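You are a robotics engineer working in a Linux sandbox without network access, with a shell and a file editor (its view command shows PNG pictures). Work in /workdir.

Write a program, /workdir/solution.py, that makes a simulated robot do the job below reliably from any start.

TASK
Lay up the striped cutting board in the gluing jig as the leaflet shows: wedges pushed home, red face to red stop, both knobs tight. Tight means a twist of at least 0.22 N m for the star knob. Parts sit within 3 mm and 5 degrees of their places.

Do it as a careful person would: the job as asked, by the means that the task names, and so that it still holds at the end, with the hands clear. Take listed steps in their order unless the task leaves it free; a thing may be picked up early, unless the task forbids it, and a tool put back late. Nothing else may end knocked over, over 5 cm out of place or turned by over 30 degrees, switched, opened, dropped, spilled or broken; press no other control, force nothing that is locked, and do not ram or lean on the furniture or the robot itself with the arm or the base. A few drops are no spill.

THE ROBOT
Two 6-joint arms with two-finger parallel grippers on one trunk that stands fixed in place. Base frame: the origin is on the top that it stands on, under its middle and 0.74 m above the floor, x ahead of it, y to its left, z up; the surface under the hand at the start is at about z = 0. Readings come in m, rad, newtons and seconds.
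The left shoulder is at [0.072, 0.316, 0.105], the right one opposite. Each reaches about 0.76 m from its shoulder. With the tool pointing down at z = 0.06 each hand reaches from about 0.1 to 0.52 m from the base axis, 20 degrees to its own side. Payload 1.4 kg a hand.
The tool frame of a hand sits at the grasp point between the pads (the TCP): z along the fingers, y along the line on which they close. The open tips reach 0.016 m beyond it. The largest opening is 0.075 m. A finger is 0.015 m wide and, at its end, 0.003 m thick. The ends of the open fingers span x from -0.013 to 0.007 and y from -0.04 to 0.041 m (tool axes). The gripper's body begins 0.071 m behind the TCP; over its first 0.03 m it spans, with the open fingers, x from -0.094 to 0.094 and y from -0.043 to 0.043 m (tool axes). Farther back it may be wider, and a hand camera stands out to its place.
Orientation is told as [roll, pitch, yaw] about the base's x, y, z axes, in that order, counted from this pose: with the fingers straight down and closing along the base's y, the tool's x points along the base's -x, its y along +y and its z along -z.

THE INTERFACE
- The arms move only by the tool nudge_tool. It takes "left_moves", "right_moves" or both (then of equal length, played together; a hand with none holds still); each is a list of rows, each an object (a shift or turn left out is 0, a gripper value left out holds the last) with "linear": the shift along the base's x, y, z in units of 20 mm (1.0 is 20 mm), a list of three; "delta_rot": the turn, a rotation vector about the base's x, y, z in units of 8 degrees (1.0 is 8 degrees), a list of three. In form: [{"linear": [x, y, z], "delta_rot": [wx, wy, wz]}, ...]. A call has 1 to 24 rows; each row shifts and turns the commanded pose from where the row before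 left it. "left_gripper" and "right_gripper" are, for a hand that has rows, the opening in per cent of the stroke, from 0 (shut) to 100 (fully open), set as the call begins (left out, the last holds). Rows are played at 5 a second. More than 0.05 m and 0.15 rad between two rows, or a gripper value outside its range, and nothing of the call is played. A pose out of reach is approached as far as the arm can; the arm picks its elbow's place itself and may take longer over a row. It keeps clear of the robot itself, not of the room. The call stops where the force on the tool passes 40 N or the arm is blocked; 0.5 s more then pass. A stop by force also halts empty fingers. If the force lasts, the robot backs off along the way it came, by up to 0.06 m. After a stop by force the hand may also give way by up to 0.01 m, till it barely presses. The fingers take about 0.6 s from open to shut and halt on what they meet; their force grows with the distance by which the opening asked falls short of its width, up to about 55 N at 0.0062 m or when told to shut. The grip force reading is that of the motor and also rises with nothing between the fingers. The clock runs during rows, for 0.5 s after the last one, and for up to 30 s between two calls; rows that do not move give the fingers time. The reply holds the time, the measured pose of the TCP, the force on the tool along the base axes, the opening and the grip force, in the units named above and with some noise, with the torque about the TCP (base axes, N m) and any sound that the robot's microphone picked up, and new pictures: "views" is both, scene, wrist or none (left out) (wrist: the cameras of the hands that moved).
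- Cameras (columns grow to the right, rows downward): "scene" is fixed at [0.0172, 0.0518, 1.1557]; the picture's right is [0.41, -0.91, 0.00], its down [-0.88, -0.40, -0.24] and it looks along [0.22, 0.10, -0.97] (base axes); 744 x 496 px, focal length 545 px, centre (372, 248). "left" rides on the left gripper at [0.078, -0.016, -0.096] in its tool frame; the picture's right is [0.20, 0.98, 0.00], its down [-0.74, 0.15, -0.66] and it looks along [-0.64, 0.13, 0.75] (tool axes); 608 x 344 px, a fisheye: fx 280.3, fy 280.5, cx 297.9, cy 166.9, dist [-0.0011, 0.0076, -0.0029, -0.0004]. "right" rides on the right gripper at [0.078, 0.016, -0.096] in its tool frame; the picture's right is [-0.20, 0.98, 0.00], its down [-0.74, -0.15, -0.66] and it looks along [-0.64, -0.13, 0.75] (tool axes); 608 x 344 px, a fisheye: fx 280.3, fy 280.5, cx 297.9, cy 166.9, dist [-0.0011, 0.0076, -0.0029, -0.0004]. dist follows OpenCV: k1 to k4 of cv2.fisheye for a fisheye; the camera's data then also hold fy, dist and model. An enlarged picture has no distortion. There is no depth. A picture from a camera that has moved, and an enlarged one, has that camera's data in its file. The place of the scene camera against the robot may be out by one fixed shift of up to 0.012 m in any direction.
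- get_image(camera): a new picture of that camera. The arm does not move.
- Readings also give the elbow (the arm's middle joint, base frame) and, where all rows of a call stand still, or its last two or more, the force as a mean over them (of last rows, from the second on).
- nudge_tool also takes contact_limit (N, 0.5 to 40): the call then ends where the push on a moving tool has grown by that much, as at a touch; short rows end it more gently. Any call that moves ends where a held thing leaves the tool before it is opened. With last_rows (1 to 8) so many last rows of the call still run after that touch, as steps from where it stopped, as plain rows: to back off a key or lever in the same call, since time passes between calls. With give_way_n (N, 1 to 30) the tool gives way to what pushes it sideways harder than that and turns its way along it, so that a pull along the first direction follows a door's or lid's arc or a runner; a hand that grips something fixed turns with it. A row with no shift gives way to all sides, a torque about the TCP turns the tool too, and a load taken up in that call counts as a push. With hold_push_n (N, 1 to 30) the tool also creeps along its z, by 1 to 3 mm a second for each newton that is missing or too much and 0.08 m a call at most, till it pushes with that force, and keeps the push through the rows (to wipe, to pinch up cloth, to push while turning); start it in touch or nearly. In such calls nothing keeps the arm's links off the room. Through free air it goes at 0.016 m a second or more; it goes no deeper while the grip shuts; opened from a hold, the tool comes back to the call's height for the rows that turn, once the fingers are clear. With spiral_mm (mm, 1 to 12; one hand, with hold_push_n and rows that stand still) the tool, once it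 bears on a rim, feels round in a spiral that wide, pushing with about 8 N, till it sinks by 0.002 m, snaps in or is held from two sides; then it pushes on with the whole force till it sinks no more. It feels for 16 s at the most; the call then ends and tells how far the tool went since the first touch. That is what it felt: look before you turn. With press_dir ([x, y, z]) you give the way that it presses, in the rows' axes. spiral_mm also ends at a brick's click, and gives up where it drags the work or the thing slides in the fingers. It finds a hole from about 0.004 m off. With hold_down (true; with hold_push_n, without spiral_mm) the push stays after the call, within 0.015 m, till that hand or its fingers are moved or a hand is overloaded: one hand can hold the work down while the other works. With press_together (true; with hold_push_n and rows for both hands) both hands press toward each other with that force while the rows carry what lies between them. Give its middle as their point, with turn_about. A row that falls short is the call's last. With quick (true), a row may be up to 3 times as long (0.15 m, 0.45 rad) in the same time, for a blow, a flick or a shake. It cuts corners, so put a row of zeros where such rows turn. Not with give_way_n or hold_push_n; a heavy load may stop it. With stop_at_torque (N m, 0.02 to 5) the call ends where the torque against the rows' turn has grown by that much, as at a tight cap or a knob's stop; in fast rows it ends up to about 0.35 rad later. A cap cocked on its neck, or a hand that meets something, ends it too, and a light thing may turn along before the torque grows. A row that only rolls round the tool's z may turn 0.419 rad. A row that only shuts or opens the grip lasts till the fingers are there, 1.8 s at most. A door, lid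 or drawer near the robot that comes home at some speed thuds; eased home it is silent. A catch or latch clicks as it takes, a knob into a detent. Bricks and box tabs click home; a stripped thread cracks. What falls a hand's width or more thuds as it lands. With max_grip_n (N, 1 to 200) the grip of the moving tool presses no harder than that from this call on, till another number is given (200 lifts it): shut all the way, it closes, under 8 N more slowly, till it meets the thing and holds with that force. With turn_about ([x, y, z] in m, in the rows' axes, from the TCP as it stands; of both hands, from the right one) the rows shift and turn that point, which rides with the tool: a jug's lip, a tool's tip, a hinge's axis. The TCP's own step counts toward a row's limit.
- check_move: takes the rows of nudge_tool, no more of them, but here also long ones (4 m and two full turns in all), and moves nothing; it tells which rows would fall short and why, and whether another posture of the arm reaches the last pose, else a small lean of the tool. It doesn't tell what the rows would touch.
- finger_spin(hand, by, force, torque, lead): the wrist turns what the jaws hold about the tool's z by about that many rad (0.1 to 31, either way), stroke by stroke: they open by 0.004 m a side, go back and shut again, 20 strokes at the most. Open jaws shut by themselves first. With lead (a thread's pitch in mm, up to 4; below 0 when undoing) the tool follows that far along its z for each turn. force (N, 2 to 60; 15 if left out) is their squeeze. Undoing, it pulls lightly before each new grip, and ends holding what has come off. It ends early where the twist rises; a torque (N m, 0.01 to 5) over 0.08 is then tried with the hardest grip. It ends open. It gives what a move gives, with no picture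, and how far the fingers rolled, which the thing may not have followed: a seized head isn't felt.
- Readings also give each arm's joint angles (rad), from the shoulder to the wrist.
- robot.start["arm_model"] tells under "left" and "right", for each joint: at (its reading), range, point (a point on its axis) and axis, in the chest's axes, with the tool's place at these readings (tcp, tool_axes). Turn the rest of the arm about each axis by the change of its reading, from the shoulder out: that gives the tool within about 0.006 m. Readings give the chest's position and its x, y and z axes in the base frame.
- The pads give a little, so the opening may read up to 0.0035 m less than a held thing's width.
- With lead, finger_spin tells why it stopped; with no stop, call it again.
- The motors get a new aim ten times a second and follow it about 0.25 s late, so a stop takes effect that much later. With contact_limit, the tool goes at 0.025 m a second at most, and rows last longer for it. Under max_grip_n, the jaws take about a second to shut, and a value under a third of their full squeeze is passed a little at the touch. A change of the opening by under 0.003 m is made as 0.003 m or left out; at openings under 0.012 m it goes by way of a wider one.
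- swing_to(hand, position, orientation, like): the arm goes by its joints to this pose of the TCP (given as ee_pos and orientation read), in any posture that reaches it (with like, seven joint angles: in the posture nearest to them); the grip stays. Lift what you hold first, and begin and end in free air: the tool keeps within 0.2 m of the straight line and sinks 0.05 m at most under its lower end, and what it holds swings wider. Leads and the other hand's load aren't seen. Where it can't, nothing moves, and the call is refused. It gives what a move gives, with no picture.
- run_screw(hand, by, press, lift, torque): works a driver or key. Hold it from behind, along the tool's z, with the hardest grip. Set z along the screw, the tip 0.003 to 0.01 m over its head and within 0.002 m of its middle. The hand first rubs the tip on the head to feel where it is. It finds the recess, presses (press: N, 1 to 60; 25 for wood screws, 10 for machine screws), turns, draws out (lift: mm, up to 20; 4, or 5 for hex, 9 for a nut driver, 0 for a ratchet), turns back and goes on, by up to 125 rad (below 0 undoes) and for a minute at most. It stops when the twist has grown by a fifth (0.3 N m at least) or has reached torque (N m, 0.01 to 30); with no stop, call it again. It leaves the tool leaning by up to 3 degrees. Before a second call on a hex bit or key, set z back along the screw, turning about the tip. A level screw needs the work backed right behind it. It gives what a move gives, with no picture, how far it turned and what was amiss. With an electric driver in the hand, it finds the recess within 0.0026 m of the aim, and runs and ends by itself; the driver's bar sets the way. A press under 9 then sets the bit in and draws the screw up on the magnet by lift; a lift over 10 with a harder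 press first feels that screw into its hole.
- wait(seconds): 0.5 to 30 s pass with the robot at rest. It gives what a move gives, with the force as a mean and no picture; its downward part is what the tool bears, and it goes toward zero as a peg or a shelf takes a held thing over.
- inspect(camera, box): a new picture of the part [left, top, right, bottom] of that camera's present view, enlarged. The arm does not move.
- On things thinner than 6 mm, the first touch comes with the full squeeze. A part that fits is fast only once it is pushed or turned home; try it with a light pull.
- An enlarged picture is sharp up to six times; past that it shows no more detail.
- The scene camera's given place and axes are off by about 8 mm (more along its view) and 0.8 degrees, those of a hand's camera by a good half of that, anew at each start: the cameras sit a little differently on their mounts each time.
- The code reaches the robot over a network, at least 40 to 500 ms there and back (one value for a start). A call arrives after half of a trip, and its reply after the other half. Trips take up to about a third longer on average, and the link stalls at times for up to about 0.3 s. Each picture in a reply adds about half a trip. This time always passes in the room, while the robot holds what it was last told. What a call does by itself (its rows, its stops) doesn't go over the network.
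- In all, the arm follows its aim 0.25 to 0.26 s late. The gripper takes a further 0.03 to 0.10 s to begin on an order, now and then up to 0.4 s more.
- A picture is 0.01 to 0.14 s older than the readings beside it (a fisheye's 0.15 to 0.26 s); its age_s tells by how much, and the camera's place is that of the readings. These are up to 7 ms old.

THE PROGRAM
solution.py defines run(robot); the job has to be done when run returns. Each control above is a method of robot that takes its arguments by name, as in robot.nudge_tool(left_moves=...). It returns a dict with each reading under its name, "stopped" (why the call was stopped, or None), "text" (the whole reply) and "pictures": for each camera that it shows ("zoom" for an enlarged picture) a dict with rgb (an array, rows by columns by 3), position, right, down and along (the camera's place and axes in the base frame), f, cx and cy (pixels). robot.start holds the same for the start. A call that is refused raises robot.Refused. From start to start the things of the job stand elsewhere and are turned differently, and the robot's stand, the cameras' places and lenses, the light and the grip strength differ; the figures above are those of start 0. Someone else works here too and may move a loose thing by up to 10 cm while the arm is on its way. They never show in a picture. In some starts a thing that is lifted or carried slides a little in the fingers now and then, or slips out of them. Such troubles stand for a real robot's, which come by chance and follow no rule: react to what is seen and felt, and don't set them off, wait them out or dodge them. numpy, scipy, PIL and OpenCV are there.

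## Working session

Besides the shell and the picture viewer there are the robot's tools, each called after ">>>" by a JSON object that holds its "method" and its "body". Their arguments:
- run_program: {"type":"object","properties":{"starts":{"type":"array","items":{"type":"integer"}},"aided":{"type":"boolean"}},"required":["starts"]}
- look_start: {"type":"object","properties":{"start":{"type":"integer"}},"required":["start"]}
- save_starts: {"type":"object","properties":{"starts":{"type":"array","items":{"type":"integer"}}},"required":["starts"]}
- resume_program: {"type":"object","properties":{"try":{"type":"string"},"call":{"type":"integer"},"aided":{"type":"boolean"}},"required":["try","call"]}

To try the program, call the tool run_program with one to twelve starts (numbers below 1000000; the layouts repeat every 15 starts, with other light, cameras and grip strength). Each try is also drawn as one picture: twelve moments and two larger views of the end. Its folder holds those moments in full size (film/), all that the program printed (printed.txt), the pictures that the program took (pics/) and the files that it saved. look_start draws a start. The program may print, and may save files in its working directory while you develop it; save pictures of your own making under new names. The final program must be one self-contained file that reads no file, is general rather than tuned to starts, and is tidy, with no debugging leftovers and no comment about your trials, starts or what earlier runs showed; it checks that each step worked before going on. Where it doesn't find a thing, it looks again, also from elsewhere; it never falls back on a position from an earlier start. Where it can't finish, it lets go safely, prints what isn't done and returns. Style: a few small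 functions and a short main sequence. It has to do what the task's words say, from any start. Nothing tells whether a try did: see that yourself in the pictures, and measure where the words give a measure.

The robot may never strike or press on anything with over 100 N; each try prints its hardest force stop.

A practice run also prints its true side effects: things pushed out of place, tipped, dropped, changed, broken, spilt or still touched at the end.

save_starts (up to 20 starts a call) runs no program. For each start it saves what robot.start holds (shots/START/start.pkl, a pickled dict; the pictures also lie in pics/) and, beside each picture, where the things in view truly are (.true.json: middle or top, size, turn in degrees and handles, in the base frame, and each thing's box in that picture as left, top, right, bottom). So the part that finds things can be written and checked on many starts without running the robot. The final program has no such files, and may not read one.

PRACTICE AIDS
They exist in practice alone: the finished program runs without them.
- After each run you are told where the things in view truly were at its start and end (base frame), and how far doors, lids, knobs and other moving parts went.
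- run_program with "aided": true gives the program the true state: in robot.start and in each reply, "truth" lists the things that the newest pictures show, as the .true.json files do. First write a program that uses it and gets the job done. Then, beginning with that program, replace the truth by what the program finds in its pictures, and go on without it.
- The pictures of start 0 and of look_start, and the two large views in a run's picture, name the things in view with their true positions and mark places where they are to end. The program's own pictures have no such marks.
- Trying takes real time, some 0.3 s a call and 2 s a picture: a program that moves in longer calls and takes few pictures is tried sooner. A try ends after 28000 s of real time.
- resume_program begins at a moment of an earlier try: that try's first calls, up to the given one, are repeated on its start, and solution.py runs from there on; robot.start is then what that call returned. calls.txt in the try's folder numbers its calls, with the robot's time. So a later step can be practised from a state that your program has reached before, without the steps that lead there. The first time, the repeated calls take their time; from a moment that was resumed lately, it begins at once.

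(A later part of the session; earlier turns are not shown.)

```bash
cd /workdir; sed -n 1,300p src/c5.py
```

```text
# ---------------------------------------------------------------- finding

LOOKOUTS = {'left': [lookout(*view) for view in ((.4, -1), (-.1, -1), (-.5, -1), (-.8, 1), (-.3, 1), (.2, 1), (.7, 1))],
            'right': [np.array([.5, .1, -.2, -.1, 1.05, -1.9])]
            + [lookout(*view) for view in ((.4, 1), (-.1, 1), (.9, -1), (.5, -1), (.2, -1))]}


def seat_camera(arm):
    """Learn from its view of the fingers how the camera sits on the hand."""
    picture, own = arm.look(), Thing(arm.filter, 'fingers', fingers(round(arm.gap, 1)))
    own.put(pose(), [.1] * 3 + [.001] * 3, arm)
    bare = copy.copy(picture)
    bare.mask_hand([palm(round(arm.gap))])
    bare.measure(own, least=.7)
    picture.mask_hand([own.shape, palm(round(arm.gap))])
    return picture


def far_looks(arm):
    """Pictures from those of the arm's lookouts that have room."""
    for q in LOOKOUTS[arm.side]:
        if arm.side == 'left' or arm.leeway(q, arm.obstacles(), least=60) > 50:
            arm.travel(q)
            yield seat_camera(arm)
    arm.park()


def close_looks(room, point):
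    """Pictures of a place from three sides, taken by the nearer hand."""
    arm = min(room.arms, key=lambda arm: norm(point - arm.base[:3, 3]))
    x, y = point[:2] - arm.base[:2, 3]
    spot = pose(*arm.base[:2, 3], rz=np.arctan2(y, x)) @ pose(np.clip(np.hypot(x, y), 230, 470))
    arm.other.park()
    for turn in RANDOM.normal((-1.1, 0, 1.1), .15):
        views = [arm.above(spot @ pose(rz=turn * share) @ pose(-back) @ DOWN, height)
                 for share in (1, .6, .3) for height in (145, 190) for back in (100, 50, 0)]
        arm.travel(views[arm.first_free(views, arm.obstacles())])
        yield arm.look()


def survey(room):
    """Look over the bench with both hands and find the things on it."""
    pictures = []
    for arm in room.arms:
        arm.rise(45)
    for arm in room.arms:
        for picture in far_looks(arm):
            pictures.append(picture)
            if room.all('jig'):
                room.follow(picture, room.jig)
            elif len(pictures) >= 4:
                room.discover(pictures, ['jig'])
        if not room.all('jig'):
            raise Trouble('the jig is not to be seen')
        room.discover(pictures, ['leaflet'])
    room.discover(pictures, WANTED)
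    room.top = ConvexHull(np.concatenate([apply(thing.T, thing.shape.corners)[:, :2] for thing in room.things]
                                         + [[arm.base[:2, 3] for arm in room.arms]])).equations


def find_nearby(room, part):
    pictures = list(close_looks(room, part.middle))
    for picture in pictures:
        room.refresh(picture, part)
    return room.hunt(pictures, part, part.middle, 250)


def find(room, part):
    """Look for a part that is not where it was: close by at first, then all over the bench."""
    if not find_nearby(room, part):
        room.right.park()
        pictures = [*far_looks(room.left), *far_looks(room.right)]
        if not (room.hunt(pictures, part, room.jig.middle, 650) and find_nearby(room, part)):
            raise Trouble(f'the {part.kind} is not to be seen')


# ---------------------------------------------------------------- taking and putting down

DROP = {'wedge': 32, 'caul': 58, 'knob': 32}
Hold = collections.namedtuple('Hold', 'cost reach seat width fits')
Plan = collections.namedtuple('Plan', 'cost arm hold gap tool way_in')


@functools.cache
def holds(kind):
    """The ways to hold a part, the best first.  The tool's pose on the part is reach at first, and seat once the
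    pads have turned the part square to them; fits tells whether it can be fitted in that hold."""
    slants = list(itertools.product((0, 10, 20, 32, 45), (0, 11) if kind == 'knob' else (0, 11, 22, 32)))
    if kind == 'knob':
        spots = [(0, pose(z=24), 37.2, True), (3, pose(z=28), 37.2, False), (4, pose(z=26, rz=np.pi / 6), 40, False)]
    elif kind == 'wedge':
        spots = [(2 * (k % 2) + (60 - z) / 8, pose(z=z, rz=k * np.pi / 2), 30 + 8 * (k % 2), k == 0 and z == 60)
                 for k in range(4) for z in (60, 45)]
    else:
        best, height, width, thickness = (-57, 23, 32, 25) if kind == 'caul' else (22, 27, STRIPS[kind], 30)
        on_side = pose(z=thickness / 2, rx=np.pi / 2) @ pose(z=18 - width / 4)
        spots = [(abs(x) / 5, pose(best + x, z=height), width, True) for x in (0, 10)]
        spots += [((x / 40) ** 2 + extra, pose(x) @ T, across, False) for x in (0, -25, 25, -50, 50, -75, 75, -95, 95)
                  for extra, T, across in ((0, pose(z=height), width), (5, on_side, thickness))]
    if not SHAPES[kind].long:
        slants += [(lean, 0) for lean in (52, 60, 70, 90, 112, 135, 142, 150, 180)]
    slants, found = sorted({(a * lean, b * roll) for lean, roll in slants for a in (1, -1) for b in (1, -1)}), []
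    for (cost, T, width, fits), (lean, roll) in itertools.product(spots, slants):
        reach, seat = [T @ pose(z=-10, rx=r * DEG) @ pose(ry=lean * DEG) @ pose(z=10) @ DOWN for r in (roll, 0)]
        found.append(Hold(cost + abs(lean) / 8 + abs(roll) / 4, reach, seat, width, fits and abs(lean) <= (32 if kind == 'knob' else 10)))
    return sorted(found, key=lambda hold: hold.cost)


def best_opening(arm, T, width, obstacles):
    """The leeway of the open hand at T, and the gap that gives it."""
    q = arm.solve(T, .05)
    if q is None or arm.solve(pose(z=30) @ T, .02) is None:
        return -1, 0
    obstacles = obstacles + [(BENCH, pose(z=-3))]
    return max((arm.leeway(q, obstacles, gap, least=10), gap) for gap in np.minimum(width + np.array([28, 18, 11, 6]), 75))


def fitting_place(arm, part, seat):
    """The way round in which a part that is held like this can be brought to its place in the jig, or None."""
    reach = lambda P, z: arm.solve(pose(z=z) @ arm.room.jig.T @ P @ seat, .08)
    options = [P for P in likenesses(part.kind, part.place) if P[2, 2] > .9 and arm.side == 'left'
               and reach(P, 0) is not None and reach(P, DROP.get(part.kind, 20)) is not None]
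    return min(options, key=lambda P: abs(reach(P, 0)[5]), default=None)


def plan_grasp(arms, part, T, most=np.inf):
    """The best way to take a part that lies at T.  One that needs a second grasp before fitting costs over 25."""
    best, alike = Plan(most, *[None] * 5), likenesses(part.kind, T)
    for hold, arm in itertools.product(holds(part.kind), arms):
        ways = [U for U in alike if (U @ hold.reach)[2, 2] < -.6] if hold.cost < best.cost else []
        direct = ways and hold.fits and fitting_place(arm, part, hold.seat) is not None
        cost = hold.cost + (0 if direct else 25 + (arm.side == 'right'))
        for U in ways if cost < best.cost else ():
            leeway, gap = best_opening(arm, U @ hold.reach, hold.width, arm.obstacles([part]) + [(part.shape, U)])
            total = cost + max(8 - leeway, 0) ** 2 / 2 + abs(arm.solve(U @ hold.reach)[5]) / 2 if leeway > 1 else np.inf
            if total < best.cost:
                across = (U @ hold.seat)[:3, 1]
                best = Plan(total, arm, hold, gap, U @ hold.reach, unit((0, 0, 1) - across * across[2]))
    return best


def upright(part):
    """The part's pose if it stands upright on the bench, else None."""
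    T = max(likenesses(part.kind, part.T), key=lambda U: U[2, 2])
    return pose(*T[:2, 3], rz=np.arctan2(T[1, 0], T[0, 0])) if -8 < T[2, 3] < 4 and T[2, 2] > .994 else None


def still_there(room, picture, part):
    """Look whether a part lies as it did, or stands upright not far from there."""
    T, along = upright(part), 50 if part.shape.long else 3
    part.put(*((part.T, (along, 3, 3, .03, .03, .03)) if T is None else (T, (along, 2.5, .3, .003, .003, .04))))
    return picture.measure(part, room.things, .65) or T is not None and room.seek([picture], part, part.middle, 130, .45)


def approach(room, part):
    """Bring an open hand close over the part, looking at it twice on the way; returns the plan for the grasp."""
    for _ in range(6):
        plan = plan_grasp(room.arms, part, part.T)
        arm = plan.arm
        if arm is None:
            raise Trouble(f'no hand can get at the {part.kind}')
        arm.other.park()
        arm.grip(75)
        arm.travel(arm.above(plan.tool, 90))
        for height in (90, 30):
            picture = arm.look()
            room.refresh(picture, part)
            if not still_there(room, picture, part):
                raise Trouble(f'the {part.kind} is gone')
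            before, plan = plan, plan_grasp([arm], part, part.T)
            if plan.arm is None or (apart(plan.tool, before.tool) > (height / 3, .4)).any():
                break
            if height < 90:
                return plan
            arm.move(pose(*30 * plan.way_in) @ plan.tool)
        arm.rise(50)
    raise Trouble(f'the {part.kind} is not seen well')


def check_hold(arm, along=8):
    """Look where the held part sits in the hand; it may have slid."""
    part, picture = arm.held, arm.look()
    for shift, turn, least in ((2, .03, .8), (7, .15, .55)):
        part.put(part.local, (along if part.shape.long else shift, .7, shift, .01, turn, .007), arm)
        if picture.measure(part, arm.room.things, least):
            return picture
    raise Trouble(f'the {part.kind} is not in the hand as it should be')


def pick(room, part):
    """Take the part and lift it; returns the arm that has it."""
    _, arm, hold, gap, T, way_in = approach(room, part)
    arm.grip(gap)
    arm.settle(pose(*24 * way_in) @ T, (2.5, 1.5, 2), at=pose(z=TIP))
    arm.move(T, step=6)
    if (arm.T - T)[2, 3] < 10:
        arm.settle(T, (5, 5, 3), (4, 4, 4), tries=2)
    if (arm.T - T)[2, 3] > 6:
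        raise Trouble(f'a finger has landed on something at the {part.kind}')
    arm.grip(0)
    if not -4.5 < arm.gap - hold.width < 2.5:
        raise Trouble(f'the fingers have missed the {part.kind}')
    part.put(pose(*(inv(arm.T) @ T)[:3, 3] * (1, 0, 1)) @ inv(hold.seat), np.zeros(6), arm)
    arm.held = part
    arm.rise(80)
    if part.kind == 'cherry' and (arm.gap > 28.4) != (hold.width > 29):  # only the fingers can tell its two widths apart
        part.put(part.local @ pose(z=15, rx=np.pi / 2) @ pose(z=-15), np.zeros(6), arm)
    check_hold(arm, 40)
    return arm


def release(arm, extra):
    """Open the fingers a little and draw them out."""
    part = arm.held
    part.put(part.T, (3, 3, 2, .02, .02, .03))
    arm.held = None
    arm.grip(arm.gap + extra)
    arm.relax()
    if abs(arm.T[2, 1]) > .5:
        arm.move(arm.T @ pose(z=-30), step=4)
    arm.rise(90)
    arm.grip(75)


def resting_pose(arm, seat):
    """A pose on the bench for the part that is held in this seat: upright, or as nearly so as the hand allows.
    A long part that is held on its side only needs to be rolled past its tipping point."""
    shape, axis = arm.held.shape, unit(np.cross(seat[:3, 2], (0, 0, -1)))
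    on_side = shape.long and abs(seat[2, 1]) > .7
    for angle in np.arange(on_side * (np.arctan2(2 * shape.high[1], shape.high[2]) - 9 * DEG), np.pi, .02):
        T = pose(0, 0, 0, *angle * axis)
        T[2, 3] = -apply(T, shape.corners)[:, 2].min()
        if clearance([(piece, T @ seat) for piece in hand(arm.gap, arm.sign)], [(BENCH, pose())]) > (-4 if on_side else 3):
            return T @ seat @ arm.held.local


def free_spot(arm):
    """A bare spot on the bench where the held part can be put down, if possible for the left hand to take and fit."""
    room, part, options = arm.room, arm.held, []
    seats = [inv(U) for U in likenesses(part.kind, part.local)]
    rests = [resting_pose(arm, seat) for seat in seats if seat[2, 2] < min(other[2, 2] for other in seats) + .5]
    obstacles = arm.obstacles() + [(LIMBS[0], arm.base)]
    for x, y, turn in RANDOM.uniform((110, -400, -np.pi), (500, 600, np.pi), (20000, 3)):
        spot = pose(x, y, rz=turn)
        T = spot @ rests[RANDOM.integers(len(rests))]
        if len(options) < 300 and (room.top @ (x, y, 1)).max() < -30 and arm.solve(T @ inv(part.local), .1) is not None:
            space = clearance([(part.shape, T)], obstacles, 45)
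            options += [(space - norm((T - part.T)[:2, 3]) / 40, spot, T)] * int(space > 12)
    has_room = lambda q: q is not None and arm.leeway(q, arm.obstacles(), arm.gap + 10) > 7
    for most, (_, spot, T) in itertools.product((3, 20, 60), sorted(options, key=lambda option: -option[0])):
        tool = T @ inv(part.local)
        if (all(has_room(arm.solve(U)) for U in (tool, tool @ pose(z=-30), pose(z=28) @ tool)) and has_room(arm.solve(arm.above(tool, 80)))
                and plan_grasp(room.arms, part, spot, most).arm):
            return T
    raise Trouble(f'there is no room to put down the {part.kind}')


def put_down(arm):
    """Put the held part on a free spot, pressing it lightly so that it does not fall."""
    part, spot = arm.held, free_spot(arm)
    arm.travel(arm.above(spot @ inv(part.local), 80))
    with contextlib.suppress(Trouble):
        arm.room.refresh(check_hold(arm))
    with contextlib.suppress(Trouble):
        arm.move(*[pose(z=z) @ spot @ inv(part.local) for z in (28, -5)], step=6)
    release(arm, 16 if abs(arm.T[2, 1]) < .5 else 6)


def fetch(room, part):
    """Get the part into the left hand, by way of the bench if need be; returns its place, the right way round."""
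    for _ in range(4):
        arm = pick(room, part)
        seat = inv(part.local)
        place = fitting_place(arm, part, seat)
        if place is not None and any((apart(hold.seat, seat) < (11, .2)).all() for hold in holds(part.kind) if hold.fits):
            return place
        put_down(arm)
        if upright(part) is None:
            find(room, part)
    raise Trouble(f'the {part.kind} does not come into the right hold')


# ---------------------------------------------------------------- fitting

def carrying(arm, P):
    """The tool's pose that puts the held part at P in the jig."""
    return arm.room.jig.T @ P @ inv(arm.held.local)


def look_at_work(arm):
    """Measure the held part and the jig in one picture."""
    if not check_hold(arm).measure(arm.room.jig, arm.room.things, .4):
        raise Trouble('the jig is not seen')


def hover(arm, P, height):
    """Bring the held part this high over P in the jig, and take a fresh look at both."""
    arm.travel(arm.above(carrying(arm, P), height + 45))
```

```bash
cd /workdir; sed -n 300,575p src/c5.py; cat dev/x2.py dev/ht.py dev/h.py
```

```text
    arm.travel(arm.above(carrying(arm, P), height + 45))
    arm.move(arm.above(carrying(arm, P), height))
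    look_at_work(arm)


def bring(arm, P, shifts, turns=(1, 1, 1), point=0):
    """Settle the held part at P in the jig, with these tolerances for a point along its length."""
    arm.settle(carrying(arm, P), shifts, turns, arm.held.local @ pose(point))


def expect(arm, P, most):
    """Make sure that the held part has come down to P, rather than landed on something."""
    if (arm.T - carrying(arm, P))[2, 3] > most:
        raise Trouble(f'the {arm.held.kind} has caught on something')


def lies_near(room, part, shifts, turns):
    """Whether the part is believed to lie within these shifts (mm) and turns (degrees) of its place."""
    misses = [twist(inv(room.jig.T @ part.place) @ U) for U in likenesses(part.kind, part.T)]
    return (np.abs(misses) < np.r_[shifts, np.multiply(turns, DEG)]).all(1).any()


def misplacement(picture, part, place, spread):
    """Measure how far a part lies from a place in the jig, along that place's axes."""
    room = picture.arm.room
    picture.measure(room.jig, room.things, .4)
    part.put(place, spread, room.jig)
    if not picture.measure(part, room.things):
        raise Trouble(f'the {part.kind} is not where it was put')
    return twist(inv(place) @ part.local)


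def inspect(room, part, place, spread):
    """Look at a part in the jig from close by; returns how far it lies from this place."""
    arm = room.left
    turn = np.arctan2(*arm.T[1::-1, 0])
    views = [arm.above(pose(*part.middle, rz=turn + more) @ pose(-back) @ DOWN, 100)
             for back in ((80, 40, 0) if part.shape.long else (20, 0)) for more in (np.pi, 0, 2.5, -2.5)]
    arm.travel(views[arm.first_free(views, arm.obstacles())])
    return misplacement(arm.look(), part, place, spread)


def demand(part, miss, shift=2.8, turn=3):
    if norm(miss[:3]) > shift or norm(miss[3:]) > turn * DEG:
        raise Trouble(f'the {part.kind} lies {norm(miss[:3]):.1f} mm and {norm(miss[3:]) / DEG:.1f} degrees off its place')


def lower_strip(room, strip):
    """Lower one end between the rails, slide it up to its rail, and lower the other end."""
    arm, place = room.left, pose(-10) @ fetch(room, strip)
    tilted = lambda inset, height, tilt: place @ pose(120 - inset, 0, height, ry=tilt * DEG) @ pose(-120)
    hover(arm, tilted(7, 12, 5), 21)
    bring(arm, tilted(7, 12, 5), (2, 2, 2), (1, 1, .7))
    arm.move(*[carrying(arm, tilted(*way)) for way in ((7, 1, 5), (-8, 1, 5), (-7, -1, -1), (-1, -3, 0))], step=3)
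    release(arm, 7)
    demand(strip, inspect(room, strip, place, (3, 2.5, 2.5, .02, .025, .015)) * (0, 0, 1, 0, 1, 0), 2.8, 1.3)


def push_strip(room, strip):
    """Push a strip toward the fence with the side of the shut fingers, low enough not to tip it."""
    arm, width = room.left, STRIPS[strip.kind]
    start, end = apply(inv(room.jig.T), strip.middle)[0] - width / 2 - 8, strip.place[0, 3] - width / 2 + 7
    tips = [lambda x, y=y, lean=lean, turn=turn: room.jig.T @ pose(x, y * np.sign(turn), PLATE + 7, ry=-lean * DEG) @ pose(z=TIP, rz=turn) @ DOWN
            for y, lean in ((0, 10), (10, 10), (21, 10), (21, 6), (21, 2)) for turn in np.array([1, -1]) * np.sign(arm.q[5]) * np.pi / 2]
    tip = tips[arm.first_free([tip(start) for tip in tips], arm.obstacles([strip]), 0)]
    arm.grip(0)
    arm.travel(arm.above(tip(start), 75))
    arm.settle(pose(z=30) @ tip(start), (2, 2, 1.5), at=pose(z=TIP))
    arm.move(tip(start), tip(end), step=4)
    arm.move(tip(end - 15))
    arm.rise(80)
    arm.grip(75)


def lay_strip(room, strip):
    if not lies_near(room, strip, (4, 30, 3), (6, 1.3, 5)):
        lower_strip(room, strip)
    for _ in range(3):
        push_strip(room, strip)
        miss = inspect(room, strip, strip.place, (1, 3, 2, .02, .02, .02))
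        if abs(miss[1]) + 100 * abs(miss[5]) < 2.5:
            break
    demand(strip, miss)


JAMMED = (.4, 2, 3, .02, .005, .005)


def drive_wedge(room, wedge):
    """Slide a wedge down the slope of its stop, and push it in until it is as deep as the leaflet shows."""
    arm, place = room.left, fetch(room, wedge)
    at = lambda x, z: pose(x, 0, z) @ place
    hover(arm, at(1, 31), 10)
    bring(arm, at(1, 31), (1, 1, 2))
    arm.move(*[carrying(arm, at(*way)) for way in ((1, 21.5), (-4, 21), (-3, 14), (-.5, 7))], step=3)
    expect(arm, at(0, 7), 6)
    look_at_work(arm)
    bring(arm, at(-.5, 7), (3, .5, 4), (.7, 2, 2))
    goal = carrying(arm, at(0, -5))
    for _ in range(4):
        arm.move(goal, step=3)
        arm.relax()
        held = wedge.local
        try:
            proud = misplacement(arm.look(), wedge, place, JAMMED)[2]
        finally:
            wedge.put(held, np.zeros(6), arm)
        if proud < 1:
            break
        goal = pose(z=-min(2.5 * proud, 6)) @ goal
    release(arm, 16)


def set_wedge(room, wedge):
    if not lies_near(room, wedge, (2.5, 2.5, 2.5), (3, 3, 3)):
        drive_wedge(room, wedge)
    demand(wedge, inspect(room, wedge, wedge.place, JAMMED), 3.2)


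def thread_caul(room, caul):
    """Put the near hole over its stud, then swing the far hole over the other stud while lowering the caul."""
    arm, place = room.left, fetch(room, caul)
    over = lambda depth, tilt, swing=0: (place @ pose(-HOLE_X, 0, STUD_TOP - STRIP_TOP - depth, rz=swing * DEG)
                                         @ pose(ry=-tilt * DEG) @ pose(HOLE_X))
    hover(arm, over(-7, 1.5), 6)
    bring(arm, over(-5, 1.5), (.7, .7, 2), (1, .7, .4), -HOLE_X)
    arm.move(*[carrying(arm, over(*way)) for way in ((3, 1.5), (6, 1.5, 1.5), (9, 1.5, -1.5), (12, 1, 1), (15, 0))], step=3)
    expect(arm, over(15, 0), 7)
    for depth in (30, 53):
        arm.move(carrying(arm, over(depth, 0)), step=3)
        expect(arm, over(depth, 0), 8)
    release(arm, 16)


def lay_caul(room, caul):
    if not lies_near(room, caul, (3, 3, 2.5), (3, 1.5, 2)):
        thread_caul(room, caul)
    demand(caul, inspect(room, caul, caul.place, (1, 1, 3, .03, .02, .01)))


def onto_stud(room, knob):
    """Lower a knob over its stud, trying here and there for the bore, until it rests on the thread."""
    arm, place = room.left, fetch(room, knob)
    over = lambda height, radius=0, angle=0: pose(radius * np.cos(angle), radius * np.sin(angle), STUD_TOP - CAUL_TOP + height) @ place
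    sunk = lambda: (arm.T - carrying(arm, over(0)))[2, 3] < -2.2
    hover(arm, over(7), 6)
    for attempt in range(8):
        aside = over(0, 1.5 * (attempt > 1), 2.4 * attempt)
        bring(arm, pose(z=4) @ aside, (.6, .6, 1.5), (1, 1, 5))
        arm.move(carrying(arm, pose(z=-5) @ aside), step=2)
        print('knob at', attempt, twist(inv(over(0)) @ inv(room.jig.T) @ knob.T))
        if not sunk():
            arm.move(*[carrying(arm, over(-6, 2.5, angle)) for angle in np.linspace(0, 4 * np.pi, 20)], step=2)
            print('knob at circ', twist(inv(over(0)) @ inv(room.jig.T) @ knob.T))
        if sunk():
            break
        arm.move(carrying(arm, over(12)), step=4)
        look_at_work(arm)
    expect(arm, over(0), -2)
    arm.move(carrying(arm, over(-20)), step=3)
    expect(arm, over(-20), 6)
    arm.relax()
    arm.grip(54)
    arm.held = None
    knob.put(over(-20), (.3, .3, 3, .005, .005, .05), room.jig)


def turning_way(arm, knob, tool):
    """The hand's lean and the two ends of a stroke, in degrees, with which there is reach and room at a knob."""
    free = lambda T: arm.solve(T, .08) is not None and arm.leeway(arm.solve(T), arm.obstacles([knob]), 54) > 3
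    for (first, last), lean in itertools.product(((60, -60), (60, 0), (0, -60)), (0, -10, 10, -20, -32)):
        if all(free(tool(lean, turn)) for turn in range(last, first + 1, 30)):
            return lean, first, last
    raise Trouble('there is no room to turn the knob')


def tighten(room, knob):
    """Turn a knob clockwise, stroke by stroke, until it has gone on some way against well over the twist asked."""
    arm, felt = room.left, [0]
    tool = lambda lean, turn: room.jig.T @ knob.place @ pose(z=14, rz=turn * DEG) @ pose(ry=lean * DEG) @ pose(z=10) @ DOWN
    lean, first, last = turning_way(arm, knob, tool)
    print('way', (lean, first, last))
    if apart(arm.T, tool(lean, 0))[0] > 25:
        arm.grip(54)
        arm.travel(arm.above(tool(lean, first), 50))
    for _ in range(3300 // (first - last)):
        arm.move(tool(lean, first + 5), tool(lean, first), step=35)
        idle, turn = np.clip(arm.moment, .05, .25), first
        arm.settle(tool(lean, first), (5, 4, 4), (3, 3, 3))
        arm.grip(0)
        while turn > last and min(felt[-3:]) < .26:
            if not 33 < arm.gap < 40:
                raise Trouble('the fingers have missed the knob')
            turn = max(turn - (60 if felt[-1] < .1 else 10), last)
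            arm.move(pose(z=-1) @ tool(lean, turn), step=35)
            felt.append(arm.moment - idle)
            print('   turn', turn, arm.moment, arm.gap, idle)
        arm.relax()
        arm.grip(54)
        if min(felt[-3:]) >= .26:
            return
    raise Trouble('the knob does not get tight')


def screw_on(room, knob):
    outward = -(inv(room.jig.T @ knob.place) @ room.left.base)[:2, 3]
    knob.place = knob.place @ pose(rz=np.arctan2(outward[1], outward[0]))
    if not lies_near(room, knob, (4, 4, 18), (12, 12, 31)):
        onto_stud(room, knob)
    tighten(room, knob)
    room.left.rise(80)
    room.left.grip(75)
    demand(knob, inspect(room, knob, pose(z=-1.5) @ knob.place, (.3, .3, 3, .005, .005, .3)) * (0, 0, 1, 0, 0, 0), 3.5)


# ---------------------------------------------------------------- the job

def steps():
    """Each part's kind, its place in the jig and how it is fitted, in the leaflet's order."""
    widths = np.array([STRIPS[wood] for wood in LAY_UP])
    return ([(wood, pose(x, 0, PLATE, rz=np.pi / 2), lay_strip) for wood, x in zip(LAY_UP, widths / 2 - np.cumsum(widths))]
            + [('wedge', pose(-155, y, PLATE + 12), set_wedge) for y in (STOP_Y, -STOP_Y)]
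            + [('caul', pose(np.mean(STUD_X), 0, STRIP_TOP), lay_caul)]
            + [('knob', pose(x, 0, CAUL_TOP), screw_on) for x in STUD_X[::-1]])


def let_go(arm):
    """Empty a hand and lift it clear, putting down what it holds."""
    arm.relax()
    if arm.dropped():
        arm.held.put(pose(*arm.held.middle[:2], rz=np.arctan2(*arm.held.T[1::-1, 0])), np.zeros(6))
        arm.held = None
    if not arm.held and arm.gap > 8:
        arm.grip(arm.gap + 8)
    if arm.T[2, 3] < 135:
        arm.rise(min(145 - arm.T[2, 3], 90))
    if arm.held:
        put_down(arm)
    arm.grip(75)


def fit(room, kind, place, method):
    """Fit the part of this kind that is easiest to take; after a mishap, find it again and start over."""
    for part in room.loose(kind):
        part.place = place
    part = min(room.loose(kind), key=lambda part: plan_grasp(room.arms, part, part.T).cost)
    for attempt in range(8):
        try:
            if attempt:
                for arm in room.arms:
                    let_go(arm)
                find(room, part)
            method(room, part)
            return room.fitted.append(part)
        except Trouble as trouble:
            print(f'Trying again: {trouble}.')
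    raise Trouble(f'the {kind} does not get into its place')


def run(robot):
    room = Room(robot)
    try:
        survey(room)
        for step in steps():
            fit(room, *step)
    except Trouble as trouble:
        print(f'Giving up: {trouble}. Not fitted:', ', '.join(step[0] for step in steps()[len(room.fitted):]))
        for arm in room.arms:
            with contextlib.suppress(Trouble):
                let_go(arm)
    for arm in room.arms:
        with contextlib.suppress(Trouble):
            arm.park()
def drop(room,part,rs):
    arm=pick(room,part)
    for _ in range(60):
        x,y=rs.uniform((170,-120),(440,480)) if arm.side=='left' else rs.uniform((170,-300),(420,50))
        T=pose(x,y,rs.uniform(85,135),*rs.normal(0,.25,2))@pose(rz=np.arctan2(y-arm.base[1,3],x-60)+rs.uniform(-1.5,1.5))@DOWN;q=arm.solve(T,.1)
        if q is not None and arm.leeway(q,arm.obstacles()+[(BENCH,pose())],75,[(part.shape,part.local)],50)>32: arm.travel(q);break
    a=rs.uniform(0,6.28);row={'linear':[.7*np.cos(a),.7*np.sin(a),0]}
    arm.nudge([row]*2+[{}]*3,**{arm.side+'_gripper':100.});arm.gap=0
    let_go(arm)
def experiment(room):
    rs=np.random.default_rng(int(room.left.q[1]*1e6+room.things[3].T[0,3]*100)%10000)
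    for kind in rs.permutation(['knob','wedge','padauk','maple','cherry','caul','knob','wedge']):
        part=room.loose(kind)[0];part.place=[s[1] for s in steps() if s[0]==kind][0]
        try:
            drop(room,part,rs);P=list(close_looks(room,part.middle))
            print('SAMPLE',kind,room.things.index(part),*[p.n for p in P])
            for p in P: room.refresh(p,part)
            print('HUNT',room.hunt(P,part,part.middle,250),part.middle,part.T[2,:3],truth_of(room.left,part))
        except Trouble as e:
            print('Trying again',e)
            for a in room.arms:
                with contextlib.suppress(Trouble): let_go(a)
        room.fitted.append(part)
# offline hunt: ht.py run kind n1 n2 n3 ...
exec(open('/workdir/dev/off.py').read())
def pics_of(run,ns):
    room,_=state(run,ns[-1]);P=[]
    for n in ns:
        d=pickle.load(open(f'/workdir/runs/{run}/s{n:03d}.pkl','rb'));arm=room.arms[d['side']=='right'];a=d['arms'][d['side']=='right'];arm.q,arm.gap=a['q'],a['gap']
        p=Picture(arm,{**d['pic'],'rgb':cv2.imdecode(d['pic']['rgb'],1)});p.n=n;p.seen=[];p.truth=d['truth'];P.append(p)
    return room,P
if __name__=='__main__':
    print=lambda *a:_print(*a) if 'measure' not in str(a[0]) or '-v' in sys.argv else 0
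    run,kind=sys.argv[1:3];room,P=pics_of(run,[int(a) for a in sys.argv[3:] if a[0]!='-'])
    part=min((p for p in room.all(kind) if p not in room.fitted),key=lambda p:norm(p.middle-P[-1].arm.T[:3,3]));part.put(pose(30,20)@part.T,np.zeros(6))
    _print({(tuple(t['centre']),t['yaw'],t['tilt']) for p in P for t in p.truth or [] if kind in t['name']})
    t0=time.process_time()
    for p in P: room.refresh(p,part)
    _print(room.hunt(P,part,part.middle,250),part.middle,part.T[2,:3],time.process_time()-t0)
    cv2.imwrite('/workdir/dev/m1.png',np.vstack([cv2.imread('o%03d.png'%p.n) for p in P]))


# ================= dev harness
import pickle,time,traceback,os,sys
np.set_printoptions(precision=2,suppress=True,linewidth=170)
_log=open('log.txt','w');_print=print
def print(*a): _print(*a,file=_log,flush=True)
class Proxy:
    def __init__(s,robot): s.r=robot;s.n=0;s.start=robot.start;s.Refused=robot.Refused;s.truth={};s.last=robot.start
    def __getattr__(s,name):
        def f(**k):
            try: r=getattr(s.r,name)(**k);s.n+=1
            except s.Refused as e: print('REFUSED',name,str(e)[:150]);raise
            if 'time' in r: s.last=r
            sd=k.get('hand') or k.get('camera') or ('left' if 'left_moves' in k else 'right')
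            o={a:(len(b) if a.endswith('moves') else round(b,2) if isinstance(b,float) else b) for a,b in k.items() if a not in('position','orientation','like') and b!=200}
            print('  #%d'%s.n,r.get('time'),name[:5],o,r.get(sd+'_ee_pos'),'F',r.get(sd+'_contact_force'),'gap',r.get(sd+'_finger_gap'),r['stopped'] or '',*[v for a,v in r.items() if 'sound' in a])
            if r['stopped'] or name not in('nudge_tool','get_image','swing_to') or set(k)-{sd+'_moves',sd+'_gripper','views','max_grip_n'} and name=='nudge_tool': print('     TEXT',[l for l in r['text'].split('\n') if not l.startswith(('left','right','chest','time'))])
            if r.get('truth'): s.truth=r['truth']
            return r
        return f
def draw(pic,scale=1):
    im=(pic.rgb*(.8+.2*pic.clear[...,None])).clip(0,255).astype(np.uint8)
    for t,view in pic.seen:
        try: P=pic.outline(t.shape,view,[])[0]
        except Exception: continue
        for u in pic.project(apply(view,P)): cv2.circle(im,(int(round(u[0])),int(round(u[1]))),0,(0,255,0),1)
    cv2.imwrite('o%03d.png'%pic.n,im[...,::-1])
_look=Arm.look
def look(s):
    p=_look(s);p.n=s.robot.n;p.seen=[]
    if s.robot.r is not None and hasattr(s.robot,'last'):
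        d=dict(s.robot.last['pictures'][s.side]);d['rgb']=cv2.imencode('.png',d['rgb'])[1];dump(s.room,'s%03d'%p.n,dict(pic=d,side=s.side,truth=s.robot.last.get('truth')))
    return p
Arm.look=look
_measure=Picture.measure
def measure(s,thing,others=(),least=.55):
    e=s.view(thing);r=_measure(s,thing,others,least)
    if r is not None: print('    measure#%d'%s.n,thing.kind,r,'share %.2f'%s.share,'moved',twist(inv(e)@s.view(thing))*[1,1,1,57.3,57.3,57.3])
    if r is not None: s.seen=[x for x in s.seen if x[0] is not thing]+[(thing,s.view(thing))];draw(s)
    return r
Picture.measure=measure
Room.note=lambda s,tag,pic,thing,score,T,*a:print('    ',tag,'#%d'%pic.n,thing.kind,'%.2f'%score,apply(T,thing.shape.middle),'%.0f tilt %.0f'%(np.arctan2(T[1,0],T[0,0])/DEG,np.arccos(T[2,2].clip(-1,1))/DEG),*['%.2f'%x for x in a])
def traced(f,after=None):
    def g(*a,**k):
        t=time.process_time();print('>',f.__name__,*[x.kind if isinstance(x,Thing) else x.side if isinstance(x,Arm) else '' for x in a]);r=f(*a,**k)
        print('<',f.__name__,'cpu %.1f'%(time.process_time()-t),after(a,r) if after else '');return r
    return g
for _n in 'survey pick put_down free_spot hover release inspect push_strip find let_go'.split():
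    if _n in globals(): globals()[_n]=traced(globals()[_n])
approach=traced(approach,lambda a,r:('cost %.1f'%r.cost,r.arm.side,twist(r.hold.reach@DOWN)*[1,1,1,57.3,57.3,57.3],r.gap))
_mis=misplacement
def misplacement(pic,part,place,spread):
    r=_mis(pic,part,place,spread);print('    OFF',part.kind,r*[1,1,1,57.3,57.3,57.3],truth_of(pic.arm,part));return r
def truth_of(arm,part):
    c=[t for t in arm.robot.truth if part.kind in t['name']];t=min(c,key=lambda t:norm(np.array(t['centre'])*1000-part.middle)) if c else None
    return t and ('true',t['centre'],t['yaw'],t['tilt'])
check_hold=traced(check_hold,lambda a,r:twist(inv(a[0].held.local)@DOWN)*[1,1,1,57.3,57.3,57.3])
_move=Arm.move
def move(s,*P,**k):
    _move(s,*P,**k);print('    miss',(s.tool()-P[-1])[:3,3],twist(s.tool()@inv(P[-1]))[3:]/DEG,'dq',(s.q-s.goal)/DEG)
Arm.move=move
_settle=Arm.settle
def settle(s,T,*a,**k):
    n=s.robot.n;_settle(s,T,*a,**k);at=k.get('at',a[2] if len(a)>2 else pose());print('    settled',s.robot.n-n,twist(inv(T@at)@s.tool()@at)*[1,1,1,57.3,57.3,57.3])
Arm.settle=settle
_command=Arm.command;CMD=[]
def command(s,aims,step,**k):
    q=s.q;_command(s,aims,step,**k);CMD.append((s.robot.n,s.side,q,np.array(aims),s.q,s.lag(s.q,np.zeros(6)),s.held and s.held.kind))
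Arm.command=command
def dump(room,name,more={}):
    th=lambda t:(t.kind,t.index,t.guess,t.holder and getattr(t.holder,'side','jig'),t.place)
    d=dict(x=room.filter.x,P=room.filter.P,things=[th(t) for t in room.things],fitted=[room.things.index(t) for t in room.fitted],top=getattr(room,'top',None),n=room.left.robot.n,
        arms=[{k:getattr(a,k) for k in('q','gap','aim','goal','slack_at','parked')} for a in room.arms])
    pickle.dump({**d,**more},open(name+'.pkl','wb'))
    if not more: print('=== checkpoint',name,'call',d['n'])
def load(room,path):
    d=pickle.load(open(path,'rb'));A={a.side:a for a in room.arms}
    for k,i,g,h,*pl in d['things']:
        t=Thing(room.filter,k);t.place=pl[0] if pl else None;t.index,t.guess,t.holder=i,g,room.jig if h=='jig' else A.get(h);room.things.append(t)
        if h in A: A[h].held=t
    room.filter.x,room.filter.P,room.top=d['x'],d['P'],d['top'];room.fitted=[room.things[i] for i in d['fitted']]
    for a,v in zip(room.arms,d['arms']): a.__dict__.update({'parked':lookout(.7*a.sign,a.sign),**v})
    room.left.robot.n=d['n'];return d
def report(room):
    for t in room.things: print('  thing',t.kind,t.T[:3,3],twist(t.T)[3:]/DEG,'in jig',twist(inv(room.jig.T)@t.T)*[1,1,1,57.3,57.3,57.3])
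def run(robot):
    robot=Proxy(robot);room=Room(robot);t0=time.process_time()
    try:
        if RESUME: load(room,RESUME)
        else: survey(room);report(room);dump(room,'c0')
        if 'experiment' in globals(): experiment(room)
        else:
          for kind,place,method in steps()[len(room.fitted):UPTO]:
            print('=== fit',kind);fit(room,kind,place,method);dump(room,'c%d'%len(room.fitted))
          room.left.park()
    except Exception as e:
        print(traceback.format_exc());_print('FAIL',repr(e)[:200]);dump(room,'cx')
    pickle.dump(CMD,open('cmd.pkl','wb'));report(room);_print('fitted',len(room.fitted),'calls',robot.n,'cpu %.0f'%(time.process_time()-t0))
```

```bash
cd /workdir; cat dev/off.py dev/mont.py; R=runs/034_start30; python3 dev/mont.py dev/m1.png 3 0.8 $R/o117.png $R/o120.png $R/o123.png $R/o153.png $R/o156.png $R/o159.png $R/o193.png $R/o196.png $R/o199.png $R/o262.png $R/o265.png $R/o268.png; ls $R | head -50; sed -n '/#11[0-9] /,/SAMPLE wedge/p' $R/log.txt | cut -c1-200 | head -80
```

```text
# offline access to a saved look: room,pic=state('016_start0',246)
import glob,os,pickle,json,sys
os.makedirs('/tmp/off',exist_ok=True);os.chdir('/tmp/off')
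exec(''.join(open(f).read() for f in sorted(glob.glob('/workdir/src/c[1-9].py')))+open('/workdir/dev/h.py').read())
print=_print
class Dummy:
    start=pickle.load(open('/workdir/shots/0/start.pkl','rb'));Refused=Exception
def state(run,n):
    room=Room(Proxy(Dummy));d=load(room,f'/workdir/runs/{run}/s{n:03d}.pkl');arm=room.arms[d['side']=='right']
    p=Picture(arm,{**d['pic'],'rgb':cv2.imdecode(d['pic']['rgb'],1)});p.mask_hand(hand(arm.gap,arm.sign)[:2]);p.n=n;p.seen=[]
    return room,p
import sys
from PIL import Image, ImageDraw
def mont(files,out,cols=2,scale=1.0,labels=None):
    ims=[Image.open(f).convert('RGB') if isinstance(f,str) else (f if isinstance(f,Image.Image) else Image.fromarray(f)) for f in files]
    w=max(i.width for i in ims);h=max(i.height for i in ims)
    w2,h2=int(w*scale),int(h*scale)
    rows=(len(ims)+cols-1)//cols
    M=Image.new('RGB',(w2*cols,h2*rows))
    for k,i in enumerate(ims):
        i=i.resize((int(i.width*scale),int(i.height*scale)),Image.LANCZOS)
        d=ImageDraw.Draw(i); d.text((4,4),str(labels[k] if labels else (files[k][-28:] if isinstance(files[k],str) else k)),fill=(255,255,0))
        M.paste(i,((k%cols)*w2,(k//cols)*h2))
    M.save(out)
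if __name__=='__main__':
    mont(sys.argv[4:],sys.argv[1],int(sys.argv[2]),float(sys.argv[3]))
c0.pkl
calls.txt
cmd.pkl
film
film.png
log.txt
o006.png
o009.png
o012.png
o016.png
o019.png
o022.png
o025.png
o028.png
o031.png
o034.png
o038.png
o041.png
o044.png
o051.png
o053.png
o061.png
o069.png
o081.png
o084.png
o087.png
o092.png
o094.png
o100.png
o108.png
o117.png
o120.png
o123.png
o128.png
o130.png
o136.png
o144.png
o153.png
o156.png
o159.png
o166.png
o168.png
o174.png
o184.png
o193.png
o196.png
o199.png
o206.png
o208.png
o235.png
  #110 248.6 nudge {'right_moves': 5, 'right_gripper': 100.0} [0.346, -0.1294, 0.0213] F [0.9, 0.1, 6.1] gap 0.0748 
  #111 249.3 swing {'hand': 'right'} [0.3457, -0.1291, 0.0218] F [-0.2, 0.4, 0.6] gap 0.0748 
  #112 252.3 nudge {'right_moves': 12} [0.3449, -0.1302, 0.1103] F [-0.6, -0.2, -2.9] gap 0.0748 
    miss [-2.17 -0.14 -0.63] [-0.06  0.34  0.11] dq [ 0.1  -0.14  0.41  0.06  0.12  0.01]
  #113 253.9 nudge {'right_moves': 5, 'right_gripper': 100.0} [0.345, -0.1302, 0.1105] F [0.1, 0.1, -3.6] gap 0.0748 
< release cpu 0.0 
< put_down cpu 1.6 
  #114 255.5 nudge {'right_moves': 5, 'right_gripper': 100.0} [0.3451, -0.1301, 0.1107] F [0.5, 0.1, -3.1] gap 0.0748 
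< let_go cpu 1.7 
  #115 256.3 swing {'hand': 'right'} [0.3452, -0.1299, 0.1103] F [-1.0, 0.5, 0.2] gap 0.0748 
  #116 259.9 nudge {'right_moves': 15} [0.2707, -0.0746, 0.1433] F [4.0, 2.8, 1.8] gap 0.0748 
  #117 260.7 nudge {'right_moves': 1, 'views': 'wrist'} [0.2705, -0.0747, 0.1429] F [4.1, 3.6, 1.5] gap 0.0748 
  #118 261.6 swing {'hand': 'right'} [0.2707, -0.0745, 0.1426] F [0.2, -0.1, 0.1] gap 0.0748 
  #119 265.4 nudge {'right_moves': 16} [0.2676, -0.189, 0.1415] F [3.1, 3.5, 1.7] gap 0.0748 
  #120 266.2 nudge {'right_moves': 1, 'views': 'wrist'} [0.2676, -0.1891, 0.1414] F [4.5, 3.2, 2.8] gap 0.0748 
  #121 267.1 swing {'hand': 'right'} [0.2673, -0.189, 0.1414] F [0.4, 0.2, 0.6] gap 0.0748 
  #122 270.1 nudge {'right_moves': 12} [0.3341, -0.232, 0.142] F [-5.0, -0.8, -2.6] gap 0.0748 
  #123 270.9 nudge {'right_moves': 1, 'views': 'wrist'} [0.3342, -0.2321, 0.1421] F [-5.5, -0.5, -2.5] gap 0.0748 
SAMPLE knob 12 117 120 123
    measure#117 jig True share 0.89 moved [-0.24  2.5   3.3   0.28 -0.23  0.18]
    measure#117 caul True share 0.94 moved [-1.09  0.05  0.8  -0.14 -0.12  0.2 ]
    measure#117 maple True share 1.00 moved [ 0.08 -0.49  0.4  -0.02  0.01 -0.03]
    measure#117 wedge True share 1.00 moved [-0.01  0.52  0.47  0.06 -0.14  0.01]
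    measure#117 wedge False share 0.22 moved [0. 0. 0. 0. 0. 0.]
     seek #117 wedge 0.89 [405.34 -43.68  32.45] -109 tilt 0
    measure#117 wedge False share 0.49 moved [ 0.  0. -0.  0.  0.  0.]
     fail #117 wedge 0.00 [405.34 -43.68  32.45] -109 tilt 0
     seek #117 wedge 0.67 [399.09 -41.42  32.45] 172 tilt 0
    measure#117 wedge True share 0.90 moved [-6.09  0.42  0.02 -0.01  0.04  8.19]
    measure#117 knob False share 0.47 moved [0. 0. 0. 0. 0. 0.]
    measure#120 walnut True share 1.00 moved [ 1.39 -2.23  0.97 -0.02 -0.28 -0.31]
    measure#120 caul True share 0.93 moved [-1.46  0.69 -0.33  0.12 -0.13  0.08]
    measure#120 maple True share 0.96 moved [ 0.06 -0.06  0.12  0.01  0.04 -0.07]
    measure#120 wedge True share 1.00 moved [-0.08 -0.02 -0.35 -0.05  0.03  0.02]
    measure#120 wedge True share 0.98 moved [-0.37  0.37 -0.57  0.02 -0.03 -0.04]
    measure#120 knob False share 0.33 moved [-0. -0.  0.  0.  0.  0.]
    measure#123 caul True share 0.86 moved [-0.18  1.09  0.96  0.27  0.15  0.2 ]
    measure#123 maple True share 0.96 moved [-0.27 -0.36  0.38 -0.09 -0.02 -0.12]
    measure#123 tub True share 0.73 moved [ 0.45 -1.67 -0.86  0.07 -0.07  0.19]
    measure#123 wedge False share 0.32 moved [-0.  0. -0.  0.  0.  0.]
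     seek #123 wedge 0.68 [ 449.94 -187.09   32.45] -45 tilt 0
    measure#123 wedge True share 0.91 moved [ -0.5    2.08   0.15  -0.07  -0.   -15.69]
    measure#123 wedge True share 0.98 moved [-0.63  0.13  0.2  -0.01  0.01 -0.08]
    measure#123 knob False share 0.42 moved [ 0. -0.  0.  0.  0.  0.]
    measure#117 knob False share 0.00 moved [-0.53 -0.72 -0.07 -0.16  0.14 -0.12]
    measure#120 knob False share 0.06 moved [-0.01 -0.01 -0.01 -0.    0.   -0.  ]
    measure#123 knob False share 0.00 moved [-0. -0. -0.  0.  0.  0.]
     hunt #117 knob 0.03 [ 370.15 -135.18   -4.93] 115 tilt 69 0.00
    measure#120 knob False share 0.22 moved [-0.   -0.02 -0.02  0.   -0.    0.  ]
    measure#123 knob False share 0.36 moved [-0. -0. -0.  0.  0.  0.]
     hunt #117 knob 0.32 [162.78  33.3   62.12] -61 tilt 44 0.00
    measure#117 knob False share 0.31 moved [-0.44  0.02  0.28  0.13 -0.1   0.18]
    measure#120 knob True share 0.61 moved [ 1.14  1.56  1.01 12.67 -2.08  2.56]
    measure#123 knob False share 0.33 moved [-0.28 -0.4  -0.1  -0.03  0.01  0.05]
     hunt #117 knob 0.36 [583.45 -76.48  74.44] -126 tilt 20 0.00
    measure#117 knob True share 0.78 moved [-2.39 -5.78  2.82 17.05 -2.81 -1.41]
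    measure#120 knob False share 0.45 moved [ 0.36  0.68 -0.95  0.12 -0.07  0.  ]
    measure#123 knob False share 0.45 moved [ 0.03  0.05 -0.07  0.01 -0.01  0.  ]
     hunt #117 knob 0.32 [ 391.28 -255.11   10.01] -165 tilt 77 0.00
    measure#117 knob False share 0.49 moved [ 0.34 -0.19  0.35 -0.1   0.16  0.16]
    measure#120 knob True share 0.64 moved [ 0.61  1.38 -2.57 -3.82  9.71  0.61]
     hunt #117 knob 0.33 [576.74 -80.49  74.33] 79 tilt 16 0.00
    measure#117 knob False share 0.32 moved [-0.38 -0.25 -0.1   0.05 -0.12  0.21]
    measure#120 knob True share 0.88 moved [ -2.09   2.07   3.85 -11.76   6.95   2.19]
    measure#123 knob False share 0.36 moved [ 0.8  -0.23 -0.83 -0.07 -0.11 -0.03]
     hunt #117 knob 0.35 [579.47 -71.49  85.54] 175 tilt 78 0.00
    measure#117 knob True share 0.61 moved [ 3.05 -1.37 -0.69  6.84  5.64 -1.06]
    measure#120 knob False share 0.39 moved [-1.08  0.34 -0.06  0.02  0.1  -0.12]
    measure#123 knob True share 0.62 moved [ 1.38 -1.48  1.8  -5.99 -1.78 -0.28]
     hunt #117 knob 0.42 [ 386.87 -259.34   12.35] -167 tilt 58 0.00
    measure#117 knob False share 0.42 moved [-0.42  0.24 -0.09 -0.03 -0.01  0.24]
    measure#123 knob False share 0.15 moved [ 0. -0. -0.  0.  0.  0.]
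     hunt #117 knob 0.35 [578.66 -69.6   92.01] -88 tilt 57 0.00
    measure#117 knob True share 0.58 moved [-1.79  1.44  1.85 11.27 -8.53  3.51]
    measure#120 knob False share 0.52 moved [ 0.08 -0.4  -0.01 -0.03 -0.    0.05]
    measure#123 knob False share 0.51 moved [ 0.   -0.03 -0.   -0.    0.    0.  ]
     hunt #117 knob 0.33 [ 372.47 -229.39   32.22] 136 tilt 21 0.47
HUNT False [ 343.29 -130.67   10.82] [-0.    0.01  1.  ] ('true', [0.392, -0.216, 0.022], -82.0, 128)
> pick  wedge
> approach  wedge
```

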